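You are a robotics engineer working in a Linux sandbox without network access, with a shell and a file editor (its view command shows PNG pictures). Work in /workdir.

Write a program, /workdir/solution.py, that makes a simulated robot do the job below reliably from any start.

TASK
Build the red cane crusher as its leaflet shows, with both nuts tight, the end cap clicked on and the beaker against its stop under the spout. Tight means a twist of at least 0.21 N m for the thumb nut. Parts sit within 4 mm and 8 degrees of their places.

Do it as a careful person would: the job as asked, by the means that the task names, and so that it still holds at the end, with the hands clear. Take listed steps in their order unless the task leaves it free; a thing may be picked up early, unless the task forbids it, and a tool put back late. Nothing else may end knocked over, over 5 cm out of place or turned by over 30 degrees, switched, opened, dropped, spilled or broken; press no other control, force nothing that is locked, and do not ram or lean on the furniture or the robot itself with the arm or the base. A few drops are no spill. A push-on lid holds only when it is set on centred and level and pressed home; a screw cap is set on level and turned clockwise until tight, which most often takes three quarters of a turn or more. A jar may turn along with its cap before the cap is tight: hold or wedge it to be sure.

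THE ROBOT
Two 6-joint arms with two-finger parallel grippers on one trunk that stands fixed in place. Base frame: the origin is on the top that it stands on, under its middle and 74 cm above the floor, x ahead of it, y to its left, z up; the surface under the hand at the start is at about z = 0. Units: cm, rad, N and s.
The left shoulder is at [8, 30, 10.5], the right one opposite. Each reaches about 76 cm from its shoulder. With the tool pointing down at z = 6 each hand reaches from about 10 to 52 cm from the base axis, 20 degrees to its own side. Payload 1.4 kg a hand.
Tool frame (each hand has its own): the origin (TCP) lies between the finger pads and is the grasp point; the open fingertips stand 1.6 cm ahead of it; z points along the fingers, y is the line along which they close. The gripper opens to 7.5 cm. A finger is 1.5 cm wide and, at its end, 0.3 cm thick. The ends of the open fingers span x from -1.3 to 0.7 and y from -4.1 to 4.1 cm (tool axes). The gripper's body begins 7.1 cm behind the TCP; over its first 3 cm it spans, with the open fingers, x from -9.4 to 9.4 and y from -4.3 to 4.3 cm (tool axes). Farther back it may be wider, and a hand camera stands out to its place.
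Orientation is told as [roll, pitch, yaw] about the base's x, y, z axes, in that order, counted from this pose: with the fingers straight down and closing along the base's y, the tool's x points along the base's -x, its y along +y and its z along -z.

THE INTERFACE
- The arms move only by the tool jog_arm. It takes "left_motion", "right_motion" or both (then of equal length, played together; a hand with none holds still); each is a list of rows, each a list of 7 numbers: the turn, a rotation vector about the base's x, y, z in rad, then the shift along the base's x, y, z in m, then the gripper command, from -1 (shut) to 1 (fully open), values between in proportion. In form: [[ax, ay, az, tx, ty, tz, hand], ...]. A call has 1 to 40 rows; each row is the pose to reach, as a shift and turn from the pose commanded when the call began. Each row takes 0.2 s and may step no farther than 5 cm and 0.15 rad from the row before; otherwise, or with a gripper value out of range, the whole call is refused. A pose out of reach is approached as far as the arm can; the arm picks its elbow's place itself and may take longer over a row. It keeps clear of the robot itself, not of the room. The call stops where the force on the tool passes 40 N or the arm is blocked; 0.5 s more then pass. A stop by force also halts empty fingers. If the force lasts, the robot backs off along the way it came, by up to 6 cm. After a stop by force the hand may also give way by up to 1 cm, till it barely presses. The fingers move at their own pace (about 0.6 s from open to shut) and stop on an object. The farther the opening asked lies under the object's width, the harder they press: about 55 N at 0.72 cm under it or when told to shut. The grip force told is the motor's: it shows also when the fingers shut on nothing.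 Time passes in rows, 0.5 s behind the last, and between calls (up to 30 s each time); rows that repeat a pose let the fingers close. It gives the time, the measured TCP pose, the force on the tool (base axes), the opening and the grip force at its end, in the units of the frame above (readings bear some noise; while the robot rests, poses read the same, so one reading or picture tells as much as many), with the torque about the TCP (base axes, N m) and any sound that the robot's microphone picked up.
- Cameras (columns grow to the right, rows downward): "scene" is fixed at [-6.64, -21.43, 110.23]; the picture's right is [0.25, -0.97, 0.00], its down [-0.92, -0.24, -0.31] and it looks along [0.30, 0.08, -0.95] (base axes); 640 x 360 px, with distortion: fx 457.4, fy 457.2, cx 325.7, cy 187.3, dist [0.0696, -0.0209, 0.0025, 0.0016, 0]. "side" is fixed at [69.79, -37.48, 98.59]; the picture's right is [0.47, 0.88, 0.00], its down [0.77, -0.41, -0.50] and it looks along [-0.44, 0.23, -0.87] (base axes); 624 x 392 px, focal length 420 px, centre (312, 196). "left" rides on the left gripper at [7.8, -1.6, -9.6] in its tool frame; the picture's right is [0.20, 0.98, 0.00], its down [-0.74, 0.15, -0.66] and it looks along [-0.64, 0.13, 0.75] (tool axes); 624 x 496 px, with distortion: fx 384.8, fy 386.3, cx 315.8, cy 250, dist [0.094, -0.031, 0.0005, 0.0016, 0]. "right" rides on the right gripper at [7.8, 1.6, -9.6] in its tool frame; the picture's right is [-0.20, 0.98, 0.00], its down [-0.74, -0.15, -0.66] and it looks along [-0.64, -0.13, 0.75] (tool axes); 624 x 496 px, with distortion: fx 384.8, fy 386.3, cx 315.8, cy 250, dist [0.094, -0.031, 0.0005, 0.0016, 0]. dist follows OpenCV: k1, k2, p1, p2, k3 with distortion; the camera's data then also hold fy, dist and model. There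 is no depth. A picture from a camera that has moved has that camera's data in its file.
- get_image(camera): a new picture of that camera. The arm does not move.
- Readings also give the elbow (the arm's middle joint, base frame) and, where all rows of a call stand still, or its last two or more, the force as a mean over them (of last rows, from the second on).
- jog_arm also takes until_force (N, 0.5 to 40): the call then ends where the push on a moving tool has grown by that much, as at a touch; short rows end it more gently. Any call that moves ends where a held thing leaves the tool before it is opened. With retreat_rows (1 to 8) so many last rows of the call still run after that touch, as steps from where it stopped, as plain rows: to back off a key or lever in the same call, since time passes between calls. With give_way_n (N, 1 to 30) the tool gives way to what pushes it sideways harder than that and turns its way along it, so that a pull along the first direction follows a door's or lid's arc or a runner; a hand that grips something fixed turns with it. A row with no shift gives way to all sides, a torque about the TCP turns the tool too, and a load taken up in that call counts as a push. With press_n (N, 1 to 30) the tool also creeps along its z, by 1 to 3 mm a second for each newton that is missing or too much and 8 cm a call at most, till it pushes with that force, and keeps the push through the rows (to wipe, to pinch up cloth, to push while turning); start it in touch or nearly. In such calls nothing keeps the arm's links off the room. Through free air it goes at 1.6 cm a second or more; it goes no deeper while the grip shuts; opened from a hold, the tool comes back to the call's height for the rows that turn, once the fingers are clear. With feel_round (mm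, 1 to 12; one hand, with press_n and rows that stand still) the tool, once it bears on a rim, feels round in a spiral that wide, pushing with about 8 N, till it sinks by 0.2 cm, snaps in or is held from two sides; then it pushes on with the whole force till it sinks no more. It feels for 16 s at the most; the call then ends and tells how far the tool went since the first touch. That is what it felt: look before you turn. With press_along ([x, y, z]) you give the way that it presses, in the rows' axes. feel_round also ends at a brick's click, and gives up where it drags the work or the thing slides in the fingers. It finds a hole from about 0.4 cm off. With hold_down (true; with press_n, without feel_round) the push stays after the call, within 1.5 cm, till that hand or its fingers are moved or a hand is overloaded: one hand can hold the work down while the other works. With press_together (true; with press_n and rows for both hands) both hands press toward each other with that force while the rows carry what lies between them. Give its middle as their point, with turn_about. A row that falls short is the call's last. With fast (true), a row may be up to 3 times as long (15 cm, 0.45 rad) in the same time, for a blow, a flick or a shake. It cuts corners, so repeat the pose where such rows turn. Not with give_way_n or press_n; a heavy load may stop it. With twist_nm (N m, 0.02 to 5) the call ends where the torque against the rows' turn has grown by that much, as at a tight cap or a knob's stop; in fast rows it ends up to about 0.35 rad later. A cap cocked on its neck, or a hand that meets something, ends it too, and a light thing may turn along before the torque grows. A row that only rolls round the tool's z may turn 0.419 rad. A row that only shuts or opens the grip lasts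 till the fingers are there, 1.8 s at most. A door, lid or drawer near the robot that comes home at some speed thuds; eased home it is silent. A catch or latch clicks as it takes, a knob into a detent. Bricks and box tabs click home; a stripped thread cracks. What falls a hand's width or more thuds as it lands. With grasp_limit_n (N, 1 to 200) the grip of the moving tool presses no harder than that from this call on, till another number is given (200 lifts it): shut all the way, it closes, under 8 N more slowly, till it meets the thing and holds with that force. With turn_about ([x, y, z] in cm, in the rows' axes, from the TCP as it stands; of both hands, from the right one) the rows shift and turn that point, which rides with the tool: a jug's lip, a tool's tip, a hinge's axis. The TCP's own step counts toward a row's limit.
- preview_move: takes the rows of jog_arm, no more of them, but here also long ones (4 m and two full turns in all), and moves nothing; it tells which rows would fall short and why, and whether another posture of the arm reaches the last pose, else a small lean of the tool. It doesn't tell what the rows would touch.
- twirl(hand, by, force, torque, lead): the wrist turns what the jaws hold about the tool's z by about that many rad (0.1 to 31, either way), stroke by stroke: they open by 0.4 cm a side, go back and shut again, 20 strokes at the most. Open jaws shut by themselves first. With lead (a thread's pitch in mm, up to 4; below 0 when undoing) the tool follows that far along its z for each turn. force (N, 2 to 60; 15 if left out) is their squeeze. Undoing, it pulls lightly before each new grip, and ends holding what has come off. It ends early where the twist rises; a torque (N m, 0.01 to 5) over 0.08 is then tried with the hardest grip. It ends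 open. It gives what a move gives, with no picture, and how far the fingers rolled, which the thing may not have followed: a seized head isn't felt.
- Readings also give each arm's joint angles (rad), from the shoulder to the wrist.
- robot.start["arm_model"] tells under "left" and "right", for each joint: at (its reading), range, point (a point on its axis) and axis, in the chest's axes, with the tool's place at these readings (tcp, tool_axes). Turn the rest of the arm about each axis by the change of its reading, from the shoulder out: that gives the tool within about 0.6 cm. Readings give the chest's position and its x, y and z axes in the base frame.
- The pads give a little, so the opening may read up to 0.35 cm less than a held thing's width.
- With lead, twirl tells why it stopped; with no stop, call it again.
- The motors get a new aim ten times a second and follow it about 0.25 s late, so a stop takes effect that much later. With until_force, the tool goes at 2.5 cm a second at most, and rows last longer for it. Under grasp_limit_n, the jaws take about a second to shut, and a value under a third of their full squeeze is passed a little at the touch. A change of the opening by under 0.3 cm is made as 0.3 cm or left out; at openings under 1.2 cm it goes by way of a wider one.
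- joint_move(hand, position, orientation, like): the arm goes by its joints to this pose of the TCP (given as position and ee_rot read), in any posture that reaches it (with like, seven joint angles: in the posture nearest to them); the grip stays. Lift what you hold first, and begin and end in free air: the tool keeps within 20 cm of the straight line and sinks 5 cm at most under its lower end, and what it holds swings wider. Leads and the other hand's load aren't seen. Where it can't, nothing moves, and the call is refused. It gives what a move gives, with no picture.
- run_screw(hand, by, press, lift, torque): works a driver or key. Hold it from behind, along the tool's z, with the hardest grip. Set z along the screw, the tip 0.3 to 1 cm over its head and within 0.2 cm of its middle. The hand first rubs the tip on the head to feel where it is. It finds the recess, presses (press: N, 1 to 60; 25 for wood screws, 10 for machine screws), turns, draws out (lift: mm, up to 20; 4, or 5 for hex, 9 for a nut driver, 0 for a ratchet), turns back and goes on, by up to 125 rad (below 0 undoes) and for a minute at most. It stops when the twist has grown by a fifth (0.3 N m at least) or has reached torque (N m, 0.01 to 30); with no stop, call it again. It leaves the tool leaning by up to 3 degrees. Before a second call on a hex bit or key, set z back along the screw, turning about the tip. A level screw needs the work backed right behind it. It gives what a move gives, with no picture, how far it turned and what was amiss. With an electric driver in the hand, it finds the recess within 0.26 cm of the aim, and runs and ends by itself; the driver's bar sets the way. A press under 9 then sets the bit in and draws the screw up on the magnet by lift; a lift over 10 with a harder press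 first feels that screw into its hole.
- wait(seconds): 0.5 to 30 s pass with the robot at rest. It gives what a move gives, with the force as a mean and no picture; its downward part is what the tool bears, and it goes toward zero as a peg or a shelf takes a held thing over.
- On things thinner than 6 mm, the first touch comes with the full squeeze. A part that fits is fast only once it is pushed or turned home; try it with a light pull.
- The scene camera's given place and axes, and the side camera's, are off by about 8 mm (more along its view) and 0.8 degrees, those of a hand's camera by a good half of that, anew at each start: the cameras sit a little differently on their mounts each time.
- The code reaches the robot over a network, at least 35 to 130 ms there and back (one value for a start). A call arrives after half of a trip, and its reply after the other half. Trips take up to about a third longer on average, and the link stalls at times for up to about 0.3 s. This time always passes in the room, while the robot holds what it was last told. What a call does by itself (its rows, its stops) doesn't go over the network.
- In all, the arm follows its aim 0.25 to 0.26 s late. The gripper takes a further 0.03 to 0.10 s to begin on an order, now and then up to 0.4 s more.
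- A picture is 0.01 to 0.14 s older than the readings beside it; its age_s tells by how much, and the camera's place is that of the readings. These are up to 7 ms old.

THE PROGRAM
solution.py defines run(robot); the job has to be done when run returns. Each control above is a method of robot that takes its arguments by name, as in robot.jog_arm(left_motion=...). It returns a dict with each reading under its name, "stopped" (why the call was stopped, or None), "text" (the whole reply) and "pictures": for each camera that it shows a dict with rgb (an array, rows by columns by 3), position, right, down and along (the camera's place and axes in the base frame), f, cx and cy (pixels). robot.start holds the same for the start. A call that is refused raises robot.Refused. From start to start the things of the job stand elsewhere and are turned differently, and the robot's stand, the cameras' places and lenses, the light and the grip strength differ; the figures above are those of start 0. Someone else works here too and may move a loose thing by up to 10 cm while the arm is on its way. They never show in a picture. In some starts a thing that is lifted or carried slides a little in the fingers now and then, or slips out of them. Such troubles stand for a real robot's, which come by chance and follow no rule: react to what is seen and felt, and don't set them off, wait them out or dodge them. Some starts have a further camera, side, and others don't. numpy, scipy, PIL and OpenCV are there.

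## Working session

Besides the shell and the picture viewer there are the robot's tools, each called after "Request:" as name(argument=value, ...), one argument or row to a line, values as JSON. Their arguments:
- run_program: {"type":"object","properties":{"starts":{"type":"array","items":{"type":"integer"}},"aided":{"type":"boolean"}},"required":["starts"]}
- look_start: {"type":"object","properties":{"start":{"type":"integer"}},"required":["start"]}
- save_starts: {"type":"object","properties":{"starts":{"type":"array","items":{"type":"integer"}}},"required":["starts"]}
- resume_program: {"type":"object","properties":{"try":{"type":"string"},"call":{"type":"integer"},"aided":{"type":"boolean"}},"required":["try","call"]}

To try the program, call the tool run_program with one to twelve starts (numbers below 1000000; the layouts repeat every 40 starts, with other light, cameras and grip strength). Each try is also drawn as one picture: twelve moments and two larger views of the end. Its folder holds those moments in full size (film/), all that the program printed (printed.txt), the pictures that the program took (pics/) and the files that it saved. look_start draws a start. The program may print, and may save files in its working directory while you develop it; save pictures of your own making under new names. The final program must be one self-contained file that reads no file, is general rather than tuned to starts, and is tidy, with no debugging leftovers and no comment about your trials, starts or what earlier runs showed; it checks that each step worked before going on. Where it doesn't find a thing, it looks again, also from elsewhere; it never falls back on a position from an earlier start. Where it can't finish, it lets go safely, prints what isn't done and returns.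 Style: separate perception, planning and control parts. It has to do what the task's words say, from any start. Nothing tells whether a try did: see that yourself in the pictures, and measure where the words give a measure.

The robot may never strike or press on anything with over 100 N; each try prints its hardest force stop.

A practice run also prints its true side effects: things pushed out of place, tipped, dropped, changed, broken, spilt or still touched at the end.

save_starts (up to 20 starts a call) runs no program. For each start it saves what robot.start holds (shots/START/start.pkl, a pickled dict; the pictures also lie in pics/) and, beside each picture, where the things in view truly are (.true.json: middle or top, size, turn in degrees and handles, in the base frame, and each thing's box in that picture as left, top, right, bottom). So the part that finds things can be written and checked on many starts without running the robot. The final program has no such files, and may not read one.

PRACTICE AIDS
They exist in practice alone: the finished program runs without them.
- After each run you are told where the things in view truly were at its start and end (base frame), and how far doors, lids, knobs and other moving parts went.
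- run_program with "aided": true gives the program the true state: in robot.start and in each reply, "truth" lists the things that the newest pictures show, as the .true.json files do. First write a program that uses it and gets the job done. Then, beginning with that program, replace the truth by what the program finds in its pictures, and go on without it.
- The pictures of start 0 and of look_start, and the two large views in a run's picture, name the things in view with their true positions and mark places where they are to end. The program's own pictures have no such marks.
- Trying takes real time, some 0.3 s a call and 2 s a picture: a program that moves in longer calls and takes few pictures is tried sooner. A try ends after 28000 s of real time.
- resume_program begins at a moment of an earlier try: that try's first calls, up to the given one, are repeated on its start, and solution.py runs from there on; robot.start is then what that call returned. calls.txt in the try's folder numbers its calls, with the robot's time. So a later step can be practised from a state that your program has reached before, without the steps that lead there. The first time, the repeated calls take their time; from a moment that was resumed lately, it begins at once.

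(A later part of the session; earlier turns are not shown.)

```bash
cd /workdir && python3 - <<'E'
s=open('src/f_find.py').read()
s=s.replace('''    odd = cv2.morphologyEx(tints["odd"][0], cv2.MORPH_OPEN, disc(2.5 / chart.pitch))
    wall = np.maximum.accumulate(odd * (chart.places[..., 0] > 42), 0)
''','''    odd, grey = (cv2.morphologyEx(tints[tint][0], cv2.MORPH_OPEN, disc(1.5 / chart.pitch)) for tint in ("odd", "grey"))
    wall = np.maximum.accumulate(grey * (chart.places[..., 0] > 42), 0)
''')
a=s.index('def guesses(')
s=s[:a]+'''def guesses(kind, spot, levels, upright):
    """Poses in which a kind may lie at a spot, each with the shifts over which to seek it."""
    for tilt in kind.rests:
        flat = tilt % 180 == 0
        if upright == (flat and kind.fold != 1):
            axes = rot_about(X, tilt * DEG)
            extent = norm(((kind.corners - kind.shape.middle) @ axes.T)[:, :2]).max()
            span = 0.9 if extent < 1.8 else 1.5 if extent < 3.9 else 4.5
            steps = np.arange(-span, span + 0.01, 0.12 if span < 1 else 0.16)
            shifts = lattice(steps, steps, np.array(levels) - levels[0])
            count = 1 if upright else int(9 * extent ** 0.85 * (1 if flat else min(1, abs(tilt) / 60)))
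            for angle, own in lattice(np.arange(count) * 2 * np.pi / count, np.arange(3 if kind.fold > 1 else 1)):
                turned = rot_about(Z, angle) @ axes @ rot_about(Z, own * 10 * DEG)
                yield tilt, kind.resting(turned, spot, levels[0]), shifts


def identify(scene, pictures, spot, kinds, upright, without=()):
    """The best match of the kinds, upright or else, with what lies at a spot: (evidence, agreement, part)."""
    screens, found = [s for s in scene.screens(without) if s.distance(spot) < 22], [(-np.inf, 0.0, None)]
    views = best_views(pictures, spot, 2.0, 7, screens)
    tried = [(*seek(kind.shape, at, views[:3], shifts, screens), kind, tilt) for kind in kinds if len(views) > 1
             for tilt, at, shifts in guesses(kind, spot, scene.levels(spot, 2.5), upright)]
    chosen = []
    for _, at, kind, tilt in sorted(tried, key=lambda entry: -entry[0]):
        if len(chosen) < (3 if upright else 6) and chosen.count((kind, tilt)) < 2:
            chosen.append((kind, tilt))
            for _ in range(1 if upright else 2):
                at = max((seek(kind.shape, turn_about(carry(at, kind.shape.middle), rot(turn)) @ at, views[:4], NEARBY,
                               screens) for turn in [0 * Z] + [] * upright + list(TURNS * (not upright))),
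                         key=lambda entry: entry[0])[1] if not upright else at
            evidence, fit, frame = refine(kind.shape, at, views, screens, doubt(6 * DEG, 0.4), (3, 3, 2.5, 2))
            found.append((evidence, fit, Part(kind, frame)))
    return max(found, key=lambda entry: entry[0])


def spots_in(scene, pictures, low, high):
    """Places that have a part's tint, the clearest first, as (tint, point); and the places that are seen badly."""
    chart, levels, spots = Chart(low, high, 0.4), (0.9, 2.3, 3.6, 6.0, 8.6), []
    tints, seen = overview(pictures, scene.wood, chart, levels, scene.screens(scene.parts))
    solids = [s for s in scene.solids(scene.parts) + TRUNK if s.at[2, 3] + s.half[2] > 2.2 or s.half.max() < 11]
    walls = [(inverse(frame.at), abs(yaw_of(frame.at)) < 1) for _, frame in scene.stands]

    def open_at(points, under):
        free = np.min([solid.distance(points) for solid in solids], 0) > 0.6
        for wall, facing in walls:
            local = carry(wall, points)
            free &= (np.abs(local[..., 1]) > 27) | (local[..., 0] < 0 if facing else local[..., 0] > 18 - under)
        return free

    for tint, picked, least, blur, apart in (("brass", (0, 1), 0.15, 0.5, 1.6), ("dark", (0, 1, 3), 0.25, 0.7, 1.6),
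                                             ("red", (1,), 0.7, 2.0, 6), ("grey", (1, 2, 3, 4), 0.3, 0.9, 2.5),
                                             ("busy", (2,), 0.4, 1.0, 2.5)):
        maps = np.array([cv2.GaussianBlur(tints[tint][k] * ramp(seen[k], 0, 0.8), (0, 0), blur / chart.pitch)
                         for k in picked])
        for place, value in chart.peaks(maps.max(0), least, apart):
            point = np.r_[place, levels[picked[np.argmax([chart.read(values, place) for values in maps])]]]
            if open_at(point, 0 if tint == "grey" else 11):
                spots.append((value * (0.4 if tint == "busy" else 1), tint, point))
    dim = chart.points(2.3)[::5, ::5][seen[1, ::5, ::5] < 1.0]
    return [spot[1:] for spot in sorted(spots, key=lambda spot: -spot[0])], dim[open_at(dim, 6)]


def find_parts(scene, pictures, low, high, sure):
    """Adds to the scene the missing parts that lie within an area and agree with the pictures as well as `sure`.
    Returns the spots that may hold the others, and the places that are seen badly."""
    spots, dim = spots_in(scene, pictures, low, high)

    def kinds_at(tint, spot):
        if any(solid.distance(spot) < 0.9 for part in scene.parts for solid in part.solids()):
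            return []
        return [kind for kind in scene.missing() if tint in kind.tints]

    def accept(evidence, fit, part, least):
        if (part and part.kind in scene.missing() and evidence > 20 and fit > least - 0.1 * (evidence > 120)
                and all(solid.distance(part.middle()) > 0.5 for other in scene.parts for solid in other.solids())):
            scene.parts.append(part)
            log("ok", part.kind.name, part.middle(), round(evidence), round(fit, 2), round(np.arccos(part.frame.at[2, 2]) / DEG))

    matches = []
    for upright in (True, False):
        for tint, spot in spots[:60 if upright else 45]:
            if kinds_at(tint, spot) and (upright or spot[2] < 5):
                matches.append(identify(scene, pictures, spot, kinds_at(tint, spot), upright))
                e, f, p = matches[-1]
                if p and not upright: log(tint, spot, p.kind.name, round(e), round(f, 2))
                accept(*matches[-1], 0.62)
    for match in sorted(matches, key=lambda entry: -entry[0]):
        accept(*match, sure)
    return [spot for tint, spot in spots if kinds_at(tint, spot)], dim


'''
s=s.replace('''            for _ in range(1 if upright else 2):
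                at = max((seek(kind.shape, turn_about(carry(at, kind.shape.middle), rot(turn)) @ at, views[:4], NEARBY,
                               screens) for turn in [0 * Z] + [] * upright + list(TURNS * (not upright))),
                         key=lambda entry: entry[0])[1] if not upright else at
''','''            if not upright:
                at = polish(kind.shape, at, views[:4], screens)
''')
s=s.replace('''def identify(''','''def polish(shape, at, pictures, screens):
    """A better pose near a rough one, sought by turning the shape about one axis after the other."""
    shifts = lattice(*[np.arange(-0.6, 0.61, 0.15)] * 3)
    for axis, turns in ((Z, (-0.5, 0, 0.5)), (unit(np.cross(Z, at[:3, 2] + 0.01 * X)), (-2, -1, 0, 1, 2))):
        turned = [turn_about(carry(at, shape.middle), rot(axis * turn * 0.7 / shape.size)) @ at for turn in turns]
        at = max((seek(shape, each, pictures, shifts, screens) for each in turned), key=lambda found: found[0])[1]
    return at


def identify(''')
s=s.replace('''    def levels(self''','''    def missing(self):
        return [kind for kind, count in COUNTS.items() if sum(part.kind is kind for part in self.parts) < count]

    def levels(self''')
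open('src/f_find.py','w').write(s)
s=open('src/c_shape.py').read()
s=s.replace('("red",), (0, 180), 1','("red",), (0,), 1').replace('("grey", "dark"), (0, 90)','("grey", "dark", "busy"), (0, 90)')
open('src/c_shape.py','w').write(s)
E
sed -i 's/find_parts(S,P,(3,b\[1,3\]-58),(60,b\[1,3\]+60))/sp,dim=find_parts(S,P,(3,b[1,3]-58),(60,b[1,3]+60),.52)/' tmp/t9.py
(python3 tmp/t8.py 3 8 12 15 16 18 > tmp/o1 2>&1 &  python3 tmp/t8.py 19 21 23 30 34 37 > tmp/o2 2>&1; wait); cat tmp/o1 tmp/o2 | cut -d[ -f1 | awk '{print $1,$5,$6,$7}' | paste - - 
(python3 tmp/t9.py 3 8 12 15 16 18 > tmp/o1 2>&1 &  python3 tmp/t9.py 19 21 23 30 34 37 > tmp/o2 2>&1; wait); cat tmp/o1 tmp/o2 | cut -c1-330
```

```text
3 47,10,-5:0.58 65,55,-180:0.55 66,-39,-180:0.73	8 49,9,3:0.60 66,56,-180:0.69 65,-38,180:0.73
12 45,4,-0:0.19 62,56,180:0.81 61,-38,180:0.70	15 51,9,-2:0.66 66,55,180:0.57 66,-39,180:0.69
16 50,9,2:0.57 66,56,179:0.53 66,-37,180:0.48	18 49,10,-4:0.49 66,55,179:0.81 64,-39,179:0.65
19 50,10,-3:0.70 66,55,179:0.72 65,-39,179:0.78	21 48,9,-1:0.45 66,56,179:0.76 64,-38,179:0.55
23 49,8,-2:0.59 65,56,180:0.48 65,-38,-180:0.59	30 48,10,-2:0.55 64,54,179:0.35 65,-38,-180:0.72
34 48,10,2:0.58 65,56,180:0.61 64,-38,180:0.68	37 49,11,-5:0.69 66,57,180:0.73 65,-37,179:0.76
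3 52s ['brass bush@[41.1, 32.7, 2.2]/71: 17.8,1'] missing ['bush', 'thumb nut'] ['gear/24', 'crank/76']
8 86s ['top plate@[41.0, -37.5, 2.6]/0: 3.2,4', 'gear@[21.5, -22.3, 1.8]/21: 15.3,1'] missing [] ['gear/133']
12 86s ['long roll@[42.4, 41.5, 2.1]/90: 5.4,92', 'top plate@[35.5, -6.6, 2.6]/0: 99.0,0'] missing ['top plate', 'gear'] ['gear/23']
15 100s ['brass bush@[45.2, 8.6, 1.0]/71: 23.8,0', 'long roll@[49.6, 24.6, 2.1]/90: 99.0,0', 'top plate@[41.7, -38.6, 2.6]/0: 99.0,0', 'gear@[27.6, -38.4, 2.2]/0: 10.2,0'] missing ['bush', 'long roll', 'top plate', 'gear', 'end cap'] ['crank/89']
16 82s ['brass bush@[35.4, 27.3, 1.2]/90: 6.1,2', 'short roll@[32.2, -3.3, 3.1]/98: 12.0,89', 'top plate@[42.1, -49.8, 2.6]/0: 99.0,0', 'gear@[27.6, -41.0, 2.2]/0: 8.2,1'] missing ['bush', 'short roll', 'top plate', 'thumb nut'] ['end cap/178', 'gear/43']
18 64s ['brass bush@[44.5, -1.5, 1.1]/78: 18.1,0', 'top plate@[39.3, -48.1, 2.6]/0: 99.0,0'] missing ['bush', 'top plate', 'gear'] ['end cap/178', 'gear/22']
19 50s ['brass bush@[42.7, 8.5, 1.1]/75: 23.0,1', 'top plate@[38.9, -40.2, 2.6]/0: 99.0,0'] missing ['bush', 'top plate'] ['end cap/178', 'gear/27', 'gear/26']
21 58s ['brass bush@[18.7, 41.5, 0.9]/180: 23.2,1', 'brass bush@[13.3, 29.1, 0.9]/180: 12.1,1', 'brass bush@[49.1, 27.4, 1.0]/172: 8.3,1', 'top plate@[39.6, -42.4, 2.6]/0: 99.0,0'] missing ['bush', 'top plate'] ['gear/22']
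23 74s ['brass bush@[37.7, 23.2, 1.2]/90: 9.6,178', 'top plate@[42.2, -19.5, 2.6]/0: 3.2,1'] missing ['bush'] ['end cap/178']
30 66s ['short roll@[8.7, 48.6, 2.2]/90: 25.0,80', 'top plate@[38.5, -29.9, 2.6]/0: 99.0,0'] missing ['top plate', 'thumb nut', 'end cap'] ['gear/28', 'gear/20']
34 68s ['top plate@[40.3, -37.5, 2.6]/0: 99.0,0', 'gear@[19.6, -51.4, 2.2]/0: 15.8,1'] missing ['top plate', 'thumb nut', 'gear'] ['end cap/178']
37 39s ['juice beaker@[28.0, 38.2, 3.2]/25: 1.2,3', 'top plate@[41.5, -6.7, 2.6]/0: 3.3,0'] missing ['thumb nut'] []
```

```bash
cd /workdir && python3 -m cProfile -o tmp/prof tmp/t9.py 19 >/dev/null; python3 -c "
import pstats;pstats.Stats('tmp/prof').sort_stats('cumtime').print_stats(32)" | grep -E "all.py|einsum" | awk '{print $1,$2,$4,$6}' | sed 's/.*all.py:[0-9]*//;s/^ *//' >/dev/null; python3 - <<'E'
import pstats
s=pstats.Stats('/workdir/tmp/prof').stats
for k,v in sorted(s.items(),key=lambda kv:-kv[1][3])[3:30]: print(k[2],v[0],'%.1f/%.1f'%(v[2],v[3]),end=' | ')
E
python3 -c "
exec(open('dev/lib.py').read())
P,M=loadK(0);ims=[]
for p in P[80:84]:
    G=np.array([18.5,-42,2.]);ims+=crops([p],G,1,3.5,300)
for s,x in((16,0),(18,0),(23,0)):
    P,M,C,b=anchored(s);c=[a for n,a in pickle.load(open(f'tmp/D{s}.pkl','rb')) if n=='end cap'][0];ims+=crops(P,carry(c,(0,0,.6)),2,3,300)
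mont(ims,5)"
```

```text
survey 1 0.0/0.6 | <imread> 45 0.4/0.4 | <module> 1 0.0/0.4 | _find_and_load 8 0.0/0.4 | _find_and_load_unlocked 8 0.0/0.4 | _load_unlocked 8 0.0/0.4 | exec_module 8 0.0/0.4 | _call_with_frames_removed 18 0.0/0.4 | _handle_fromlist 102 0.0/0.3 | <built-in method builtins.__import__> 57 0.0/0.3 | import_module 23 0.0/0.2 | _gcd_import 23 0.0/0.2 | <built-in method builtins.hasattr> 5633 0.0/0.2 | __getattr__ 1 0.0/0.2 | <module> 1 0.0/0.2 | <module> 1 0.0/0.2 | oldpic 45 0.0/0.1 | camera 90 0.0/0.1 | torques 270 0.0/0.1 | <module> 1 0.0/0.1 | <module> 1 0.0/0.1 | <module> 1 0.0/0.1 | <module> 1 0.0/0.1 | <module> 1 0.0/0.1 | <module> 1 0.0/0.1 | <module> 1 0.0/0.1 | __init__ 14 0.0/0.1 | Traceback (most recent call last):
  File "<frozen runpy>", line 203, in _run_module_as_main
  File "<frozen runpy>", line 88, in _run_code
    main()
    ~~~~^^
    runctx(code, globs, None, options.outfile, options.sort)
    ~~~~~~^^^^^^^^^^^^^^^^^^^^^^^^^^^^^^^^^^^^^^^^^^^^^^^^^^
    return _pyprofile._Utils(Profile).runctx(statement, globals, locals,
           ~~~~~~~~~~~~~~~~~~~~~~~~~~~~~~~~~^^^^^^^^^^^^^^^^^^^^^^^^^^^^
                                             filename, sort)
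                                             ^^^^^^^^^^^^^^^
    prof.runctx(statement, globals, locals)
    ~~~~~~~~~~~^^^^^^^^^^^^^^^^^^^^^^^^^^^^
    exec(cmd, globals, locals)
    ~~~~^^^^^^^^^^^^^^^^^^^^^^
  File "tmp/t9.py", line 17, in <module>
    P,M,C,b=anchored(s);t=time.process_time();S=loadS(s);lf=open(f'/workdir/tmp/L{s}.txt','w');log=lambda *a:print(*a,file=lf,flush=True)
                                                ~~~~~^^^
  File "tmp/t9.py", line 14, in loadS
    S=pickle.load(open(f'/workdir/tmp/S{s}.pkl','rb'));S.base.kind=BASE;return S
```

View /workdir/tmp/a.png

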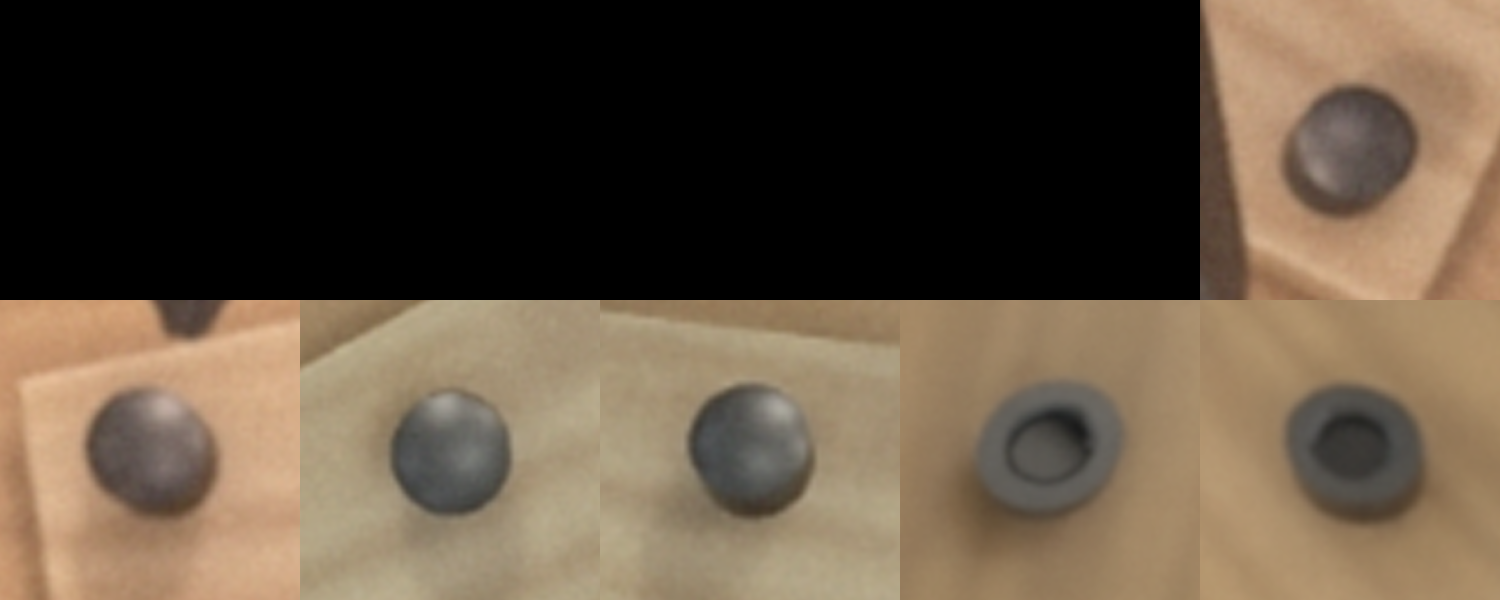

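```bash
cd /workdir && python3 - <<'E'
s=open('src/d_sight.py').read()
a=s.index('        middles, radii = self.robot_balls\n        balls, rays');b=s.index('    def clear_of_robot')
s=s[:a]+'''        if seen.any():
            balls, radii = self.robot_balls[0] - self.eye(), self.robot_balls[1] + pad
            rays = points[seen] - self.eye()
            near = in_the_way(balls, radii, rays) & (norm(balls) > radii + 2.3)
            along = unit(rays) @ balls[near].T
            seen[seen] = ~np.any((dot(balls[near], balls[near]) - along ** 2 < radii[near] ** 2) & (along > 0)
                                 & (along < norm(rays, True)), 1)
        return seen

'''+s[b:]
a=s.index('def unhidden');b=s.index('class Outline')
s=s[:a]+'''def in_the_way(middles, radii, rays):
    """Which balls may meet any of the rays; all are told from the eye."""
    sight = rays.mean(0)
    share = np.clip(middles @ sight / (sight @ sight), 0, 1)
    return norm(middles - share[:, None] * sight) < radii + norm(rays - sight).max()


def unhidden(points, eye, solids):
    """Which points no solid hides from the eye."""
    seen, rays = np.ones(len(points), bool), points - eye
    if len(points) and len(solids):
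        middles, halves = np.array([s.at[:3, 3] for s in solids]), np.array([s.half for s in solids])
        for solid in itertools.compress(solids, in_the_way(middles - eye, norm(halves), rays)):
            enter, leave = solid.span(eye, rays)
            seen &= ~((enter < leave - 1e-6) & (enter < 1) & (leave > 0))
    return seen


'''+s[b:]
s=s.replace("self._tones = self._ridges = None","self.tints = self._tones = self._ridges = None")
open('src/d_sight.py','w').write(s)

s=open('src/a_geom.py').read()
s=s.replace('''    return np.linalg.norm(v, axis=-1, keepdims=keep)''','''    length = np.sqrt(np.einsum("...i,...i", v, v))
    return length[..., None] if keep else length''').replace("    return np.sum(a * b, axis=-1)",'    return np.einsum("...i,...i", a, b)')
s=s.replace('''    t = np.zeros(np.broadcast_shapes(position.shape[:-1], axes.shape[:-2]) + (4, 4))''','''    t = np.zeros(np.broadcast(position[..., 0], axes[..., 0, 0]).shape + (4, 4))''')
s=s.replace("        enter, leave = np.minimum(a, b).max(-1), np.maximum(a, b).min(-1)","        enter, leave = np.maximum.reduce(np.minimum(a, b).T.copy()), np.minimum.reduce(np.maximum(a, b).T.copy())")
open('src/a_geom.py','w').write(s)

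s=open('src/c_shape.py').read()
a=s.index('CAP = Kind');b=s.index('BEAKER = Kind')
s=s[:a]+'''CAP = Kind("end cap", Shape([tube(1.2, 0, 1.25)], [tube(1.2, 0, 1.6)], rings=[(0, 0, 0, 0.66, -1)]), ("black",),
           (0, 180, 90), 0, [((0, 0, 0.7), 2.4)])
'''+s[b:]
s=s.replace('("dark",)','("black",)').replace('("grey", "dark", "busy")','("grey", "black", "busy")')
s=s.replace('''        self.creases = np''','''        self.sides = [(s, inverse(s.at), self._line(*(np.outer((-1, 1), Z) * s.half), X)) for s in fine if s.round]
        self.creases = np''')
a=s.index('        for solid in self.fine:\n            if solid.round');b=s.index('        return np.concatenate(rows)\n\n\n')
s=s[:a]+'''        for solid, into, line in self.sides:
            x, y, _ = carry(into, eye)
            swing = np.arccos(min(1.0, solid.half[0] / np.hypot(x, y)))
            for angle in np.arctan2(y, x) + np.array([-swing, swing]):
                side = line.copy()
                side[:, 6:8] = np.cos(angle), np.sin(angle)
                side[:, :2] = side[:, 6:8] * solid.half[0]
                rows.append(self._placed(side, solid.at))
'''+s[b:]
s=s.replace("return np.c_[carry(t, rows[:, :3]), rows[:, 3:6] @ t[:3, :3].T, rows[:, 6:9] @ t[:3, :3].T, rows[:, 9]]","turned = (rows[:, :9].reshape(-1, 3) @ t[:3, :3].T).reshape(-1, 9)\n        turned[:, :3] += t[:3, 3]\n        return np.hstack([turned, rows[:, 9:]])")
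open('src/c_shape.py','w').write(s)

s=open('src/f_find.py').read()
s=s.replace('"grey", "dark", "odd"','"grey", "black", "odd"')
a=s.index('def tints_of');b=s.index('def overview')
s=s[:a]+'''def tints_of(picture, wood):
    """How much (0 to 255) each pixel has of each of the tints, and last whether it is clear of the robot."""
    if picture.tints is None:
        warmth, red, light = np.moveaxis(picture.hues() - np.float32([*wood[picture.hand], 0]), -1, 0)
        small = np.clip(cv2.resize(light, None, fx=0.25, fy=0.25) * 45, 0, 255).astype(np.uint8)
        shade = cv2.resize(cv2.medianBlur(small, 31), tuple(picture.size)) / np.float32(45) - light
        busy = cv2.blur(np.abs(light - cv2.blur(light, (9, 9))), (15, 15))
        tints = [ramp(red, 0.17, 0.32), ramp(-red, 0.07, 0.22), ramp(-warmth, 0.17, 0.33),
                 ramp(shade, 0.1, 0.45) * ramp(-warmth, 0.05, 0.22), ramp(np.hypot(warmth, 1.5 * red), 0.18, 0.3),
                 ramp(-warmth, -0.12, 0.18), ramp(busy, 0.03, 0.07), np.ones_like(red)]
        picture.tints = (np.dstack(tints) * picture.clear_of_robot()[..., None]).astype(np.uint8)
    return picture.tints


def cover(part, pictures, wood):
    """How much more of its tint the pictures show within a part's silhouette than round it."""
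    channels, sums = [TINTS.index(tint) for tint in part.kind.tints[:2]] + [-1], np.zeros((2, 2))
    for picture in pictures:
        mask = np.zeros(picture.size[::-1], np.uint8)
        for corners in part.kind.hulls:
            pixels = picture.project(carry(part.frame.world(), corners))[0]
            cv2.fillConvexPoly(mask, cv2.convexHull(np.round(pixels).astype(np.int32)), 1)
        x, y, wide, high = cv2.boundingRect(mask)
        window = slice(max(0, y - 8), y + high + 8), slice(max(0, x - 8), x + wide + 8)
        tints, mask = tints_of(picture, wood)[window][..., channels].astype(float), mask[window]
        for total, zone in zip(sums, (mask, cv2.dilate(mask, disc(7)) - cv2.dilate(mask, disc(2)))):
            total += np.sum(tints[..., :-1].max(-1) * zone), np.sum(tints[..., -1] * zone)
    return np.subtract(*(sums[:, 0] / (sums[:, 1] + 1)))


'''+s[b:]
s=s.replace("[rows, columns] * weights[:, None]","[rows, columns] * (weights[:, None] / 255)")
s=s.replace('''            evidence, fit, frame = refine(kind.shape, at, views, screens, doubt(6 * DEG, 0.4), (3, 3, 2.5, 2))
            found.append((evidence, fit, Part(kind, frame)))
''','''            weight, fit, frame = refine(kind.shape, at, views, screens, doubt(6 * DEG, 0.4), (3, 3, 2.5, 2))
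            fit += 0.4 * cover(Part(kind, frame), views, scene.wood) * weight / (weight + 20)
            found.append(((fit - 0.45) * weight, fit, Part(kind, frame)))
''').replace("return (fit - 0.3) * weight, fit, frame","return weight, fit, frame").replace("with its evidence and its agreement","with the weight of its edges and their agreement")
s=s.replace('("dark", (0, 1, 3), 0.25','("black", (0, 1, 3), 0.2').replace('''                spots.append((value *''','''                if tint == "red":
                    zone = [(middle - 8, middle + 8) for middle in place]
                    point[:2] = find_rectangle(chart, maps[0], (10, 3), np.arange(0, 180, 10) * DEG, *zone)[1][:2, 3]
                spots.append((value *''')
s=s.replace("evidence > 20 and fit > least - 0.1 * (evidence > 120)","evidence > 15 and fit > least").replace("accept(*matches[-1], 0.62)","accept(*matches[-1], 0.75)")
s=s.replace("tried = [(*seek(kind.shape, at, views[:3], shifts","tried = [(*seek(kind.shape, at, views[:4 if kind.shape.size < 3 else 2], shifts")
s=s.replace("for tint, spot in spots[:60 if upright else 45]:\n            if kinds_at(tint, spot) and (upright or spot[2] < 5):","for tint, spot in spots:\n            if kinds_at(tint, spot) and (upright or spot[2] < 5 and next(patience, 0)):").replace("    matches = []\n","    matches, patience = [], iter([1] * 16)\n")
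open('src/f_find.py','w').write(s)
s=open('src/c_shape.py').read()
s=s.replace('''        rims = [carry(s.at, np.r_[heading(np.arange(16) * np.pi / 8) * s.half + end * s.half * Z] if s.round
                      else lattice((-1, 1), (-1, 1), [end]) * s.half) for s in self.shape.rough for end in (-1, 1)]
        self.corners = np.concatenate(rims)
''','''        rim = np.concatenate([heading(np.arange(16) * np.pi / 8) + end * Z for end in (-1, 1)])
        self.hulls = [carry(s.at, (rim if s.round else lattice(*[(-1, 1)] * 3)) * s.half) for s in self.shape.rough]
        self.corners = np.concatenate(self.hulls)
''')
open('src/c_shape.py','w').write(s)
E
sed -i 's/,\.52)/,.62)/' tmp/t9.py; sed -i "s/    sp,dim=find_parts\(.*\)/    import cProfile;pr=cProfile.Profile();s==19 and pr.enable();sp,dim=find_parts\1;pr.disable();s==19 and pr.dump_stats('tmp\/prof')/" tmp/t9.py
cat > tmp/pp.py <<'E'
import pstats
s=pstats.Stats('/workdir/tmp/prof').stats
for k,v in sorted(s.items(),key=lambda kv:-kv[1][3])[:24]: print(k[2],v[0],'%.1f/%.1f'%(v[2],v[3]),end=' | ')
E
(python3 tmp/t9.py 3 8 12 15 16 18 > tmp/o1 2>&1 &  python3 tmp/t9.py 19 21 23 30 34 37 > tmp/o2 2>&1; wait); cat tmp/o1 tmp/o2 | cut -c1-300; python3 tmp/pp.py
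```

```text
3 36s ['brass bush@[16.1, 43.6, 2.1]/0: 0.4,174'] missing ['thumb nut'] ['thumb nut/176', 'gear/24', 'crank/76']
8 48s ['spacer sleeve@[33.5, -42.7, 5.4]/0: 5.9,1', 'gear@[21.5, -22.3, 1.8]/21: 15.4,1'] missing ['sleeve', 'crank'] ['end cap/176', 'gear/131']
12 46s ['top plate@[35.5, -6.6, 2.6]/0: 99.0,0'] missing ['top plate', 'gear'] ['thumb nut/178', 'thumb nut/179', 'gear/23']
15 56s ['brass bush@[45.2, 8.6, 1.0]/71: 23.8,0', 'long roll@[49.6, 24.6, 2.1]/90: 99.0,0', 'top plate@[41.7, -38.6, 2.6]/0: 99.0,0'] missing ['bush', 'long roll', 'top plate', 'crank', 'end cap'] []
16 53s ['brass bush@[35.4, 27.3, 1.2]/90: 6.1,2', 'short roll@[32.2, -3.3, 3.1]/98: 12.0,89', 'top plate@[42.1, -49.8, 2.6]/0: 99.0,0'] missing ['bush', 'short roll', 'top plate'] ['thumb nut/87']
18 44s ['short roll@[54.1, 22.8, 2.4]/90: 36.2,0', 'top plate@[39.3, -48.1, 2.6]/0: 99.0,0'] missing ['short roll', 'top plate'] ['thumb nut/179', 'gear/22', 'gear/29']
19 43s ['spacer sleeve@[29.0, -49.1, 5.4]/0: 5.7,1', 'top plate@[38.9, -40.2, 2.6]/0: 99.0,0'] missing ['sleeve', 'top plate'] ['thumb nut/178', 'gear/27', 'gear/26']
21 57s ['brass bush@[13.3, 29.1, 0.9]/180: 12.1,1', 'brass bush@[49.1, 27.4, 1.0]/172: 8.3,1', 'top plate@[39.6, -42.4, 2.6]/0: 99.0,0'] missing ['bush', 'top plate'] ['thumb nut/180', 'gear/22']
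23 47s ['long roll@[7.1, 57.3, 2.2]/90: 99.0,0', 'short roll@[48.5, 36.8, 2.1]/90: 32.3,1'] missing ['long roll'] ['thumb nut/172', 'end cap/179']
30 40s ['short roll@[43.0, 45.5, 6.9]/0: 34.7,89', 'top plate@[38.5, -29.9, 2.6]/0: 99.0,0'] missing ['top plate', 'thumb nut'] ['gear/20', 'gear/28', 'end cap/179']
34 47s ['top plate@[40.3, -37.5, 2.6]/0: 99.0,0'] missing ['top plate'] ['thumb nut/115']
37 30s ['juice beaker@[28.0, 38.2, 3.2]/25: 1.2,3'] missing [] ['thumb nut/179', 'thumb nut/62']
find_parts 1 0.0/43.3 | identify 88 0.0/38.9 | seek 2538 0.4/30.9 | scores 8034 10.3/23.2 | einsum 262884 0.1/11.3 | <built-in method numpy._core._multiarray_umath.c_einsum> 262884 11.2/11.2 | __init__ 9278 0.4/8.3 | refine 201 0.0/6.4 | unhidden 20122 0.7/6.2 | span 75713 2.8/4.4 | project 50676 2.1/4.2 | spots_in 1 0.0/4.2 | overview 1 0.8/4.1 | polish 70 0.0/4.1 | <built-in method builtins.max> 17131 0.0/4.0 | <genexpr> 700 0.0/4.0 | settle 402 0.1/3.7 | edge_terms 804 0.0/3.3 | shows 10799 0.8/2.5 | misses 4976 0.5/2.4 | lay 13010 0.3/2.3 | in_the_way 30540 0.4/1.3 | edges 9278 0.5/1.3 | norm 189722 0.4/1.1 | 
```

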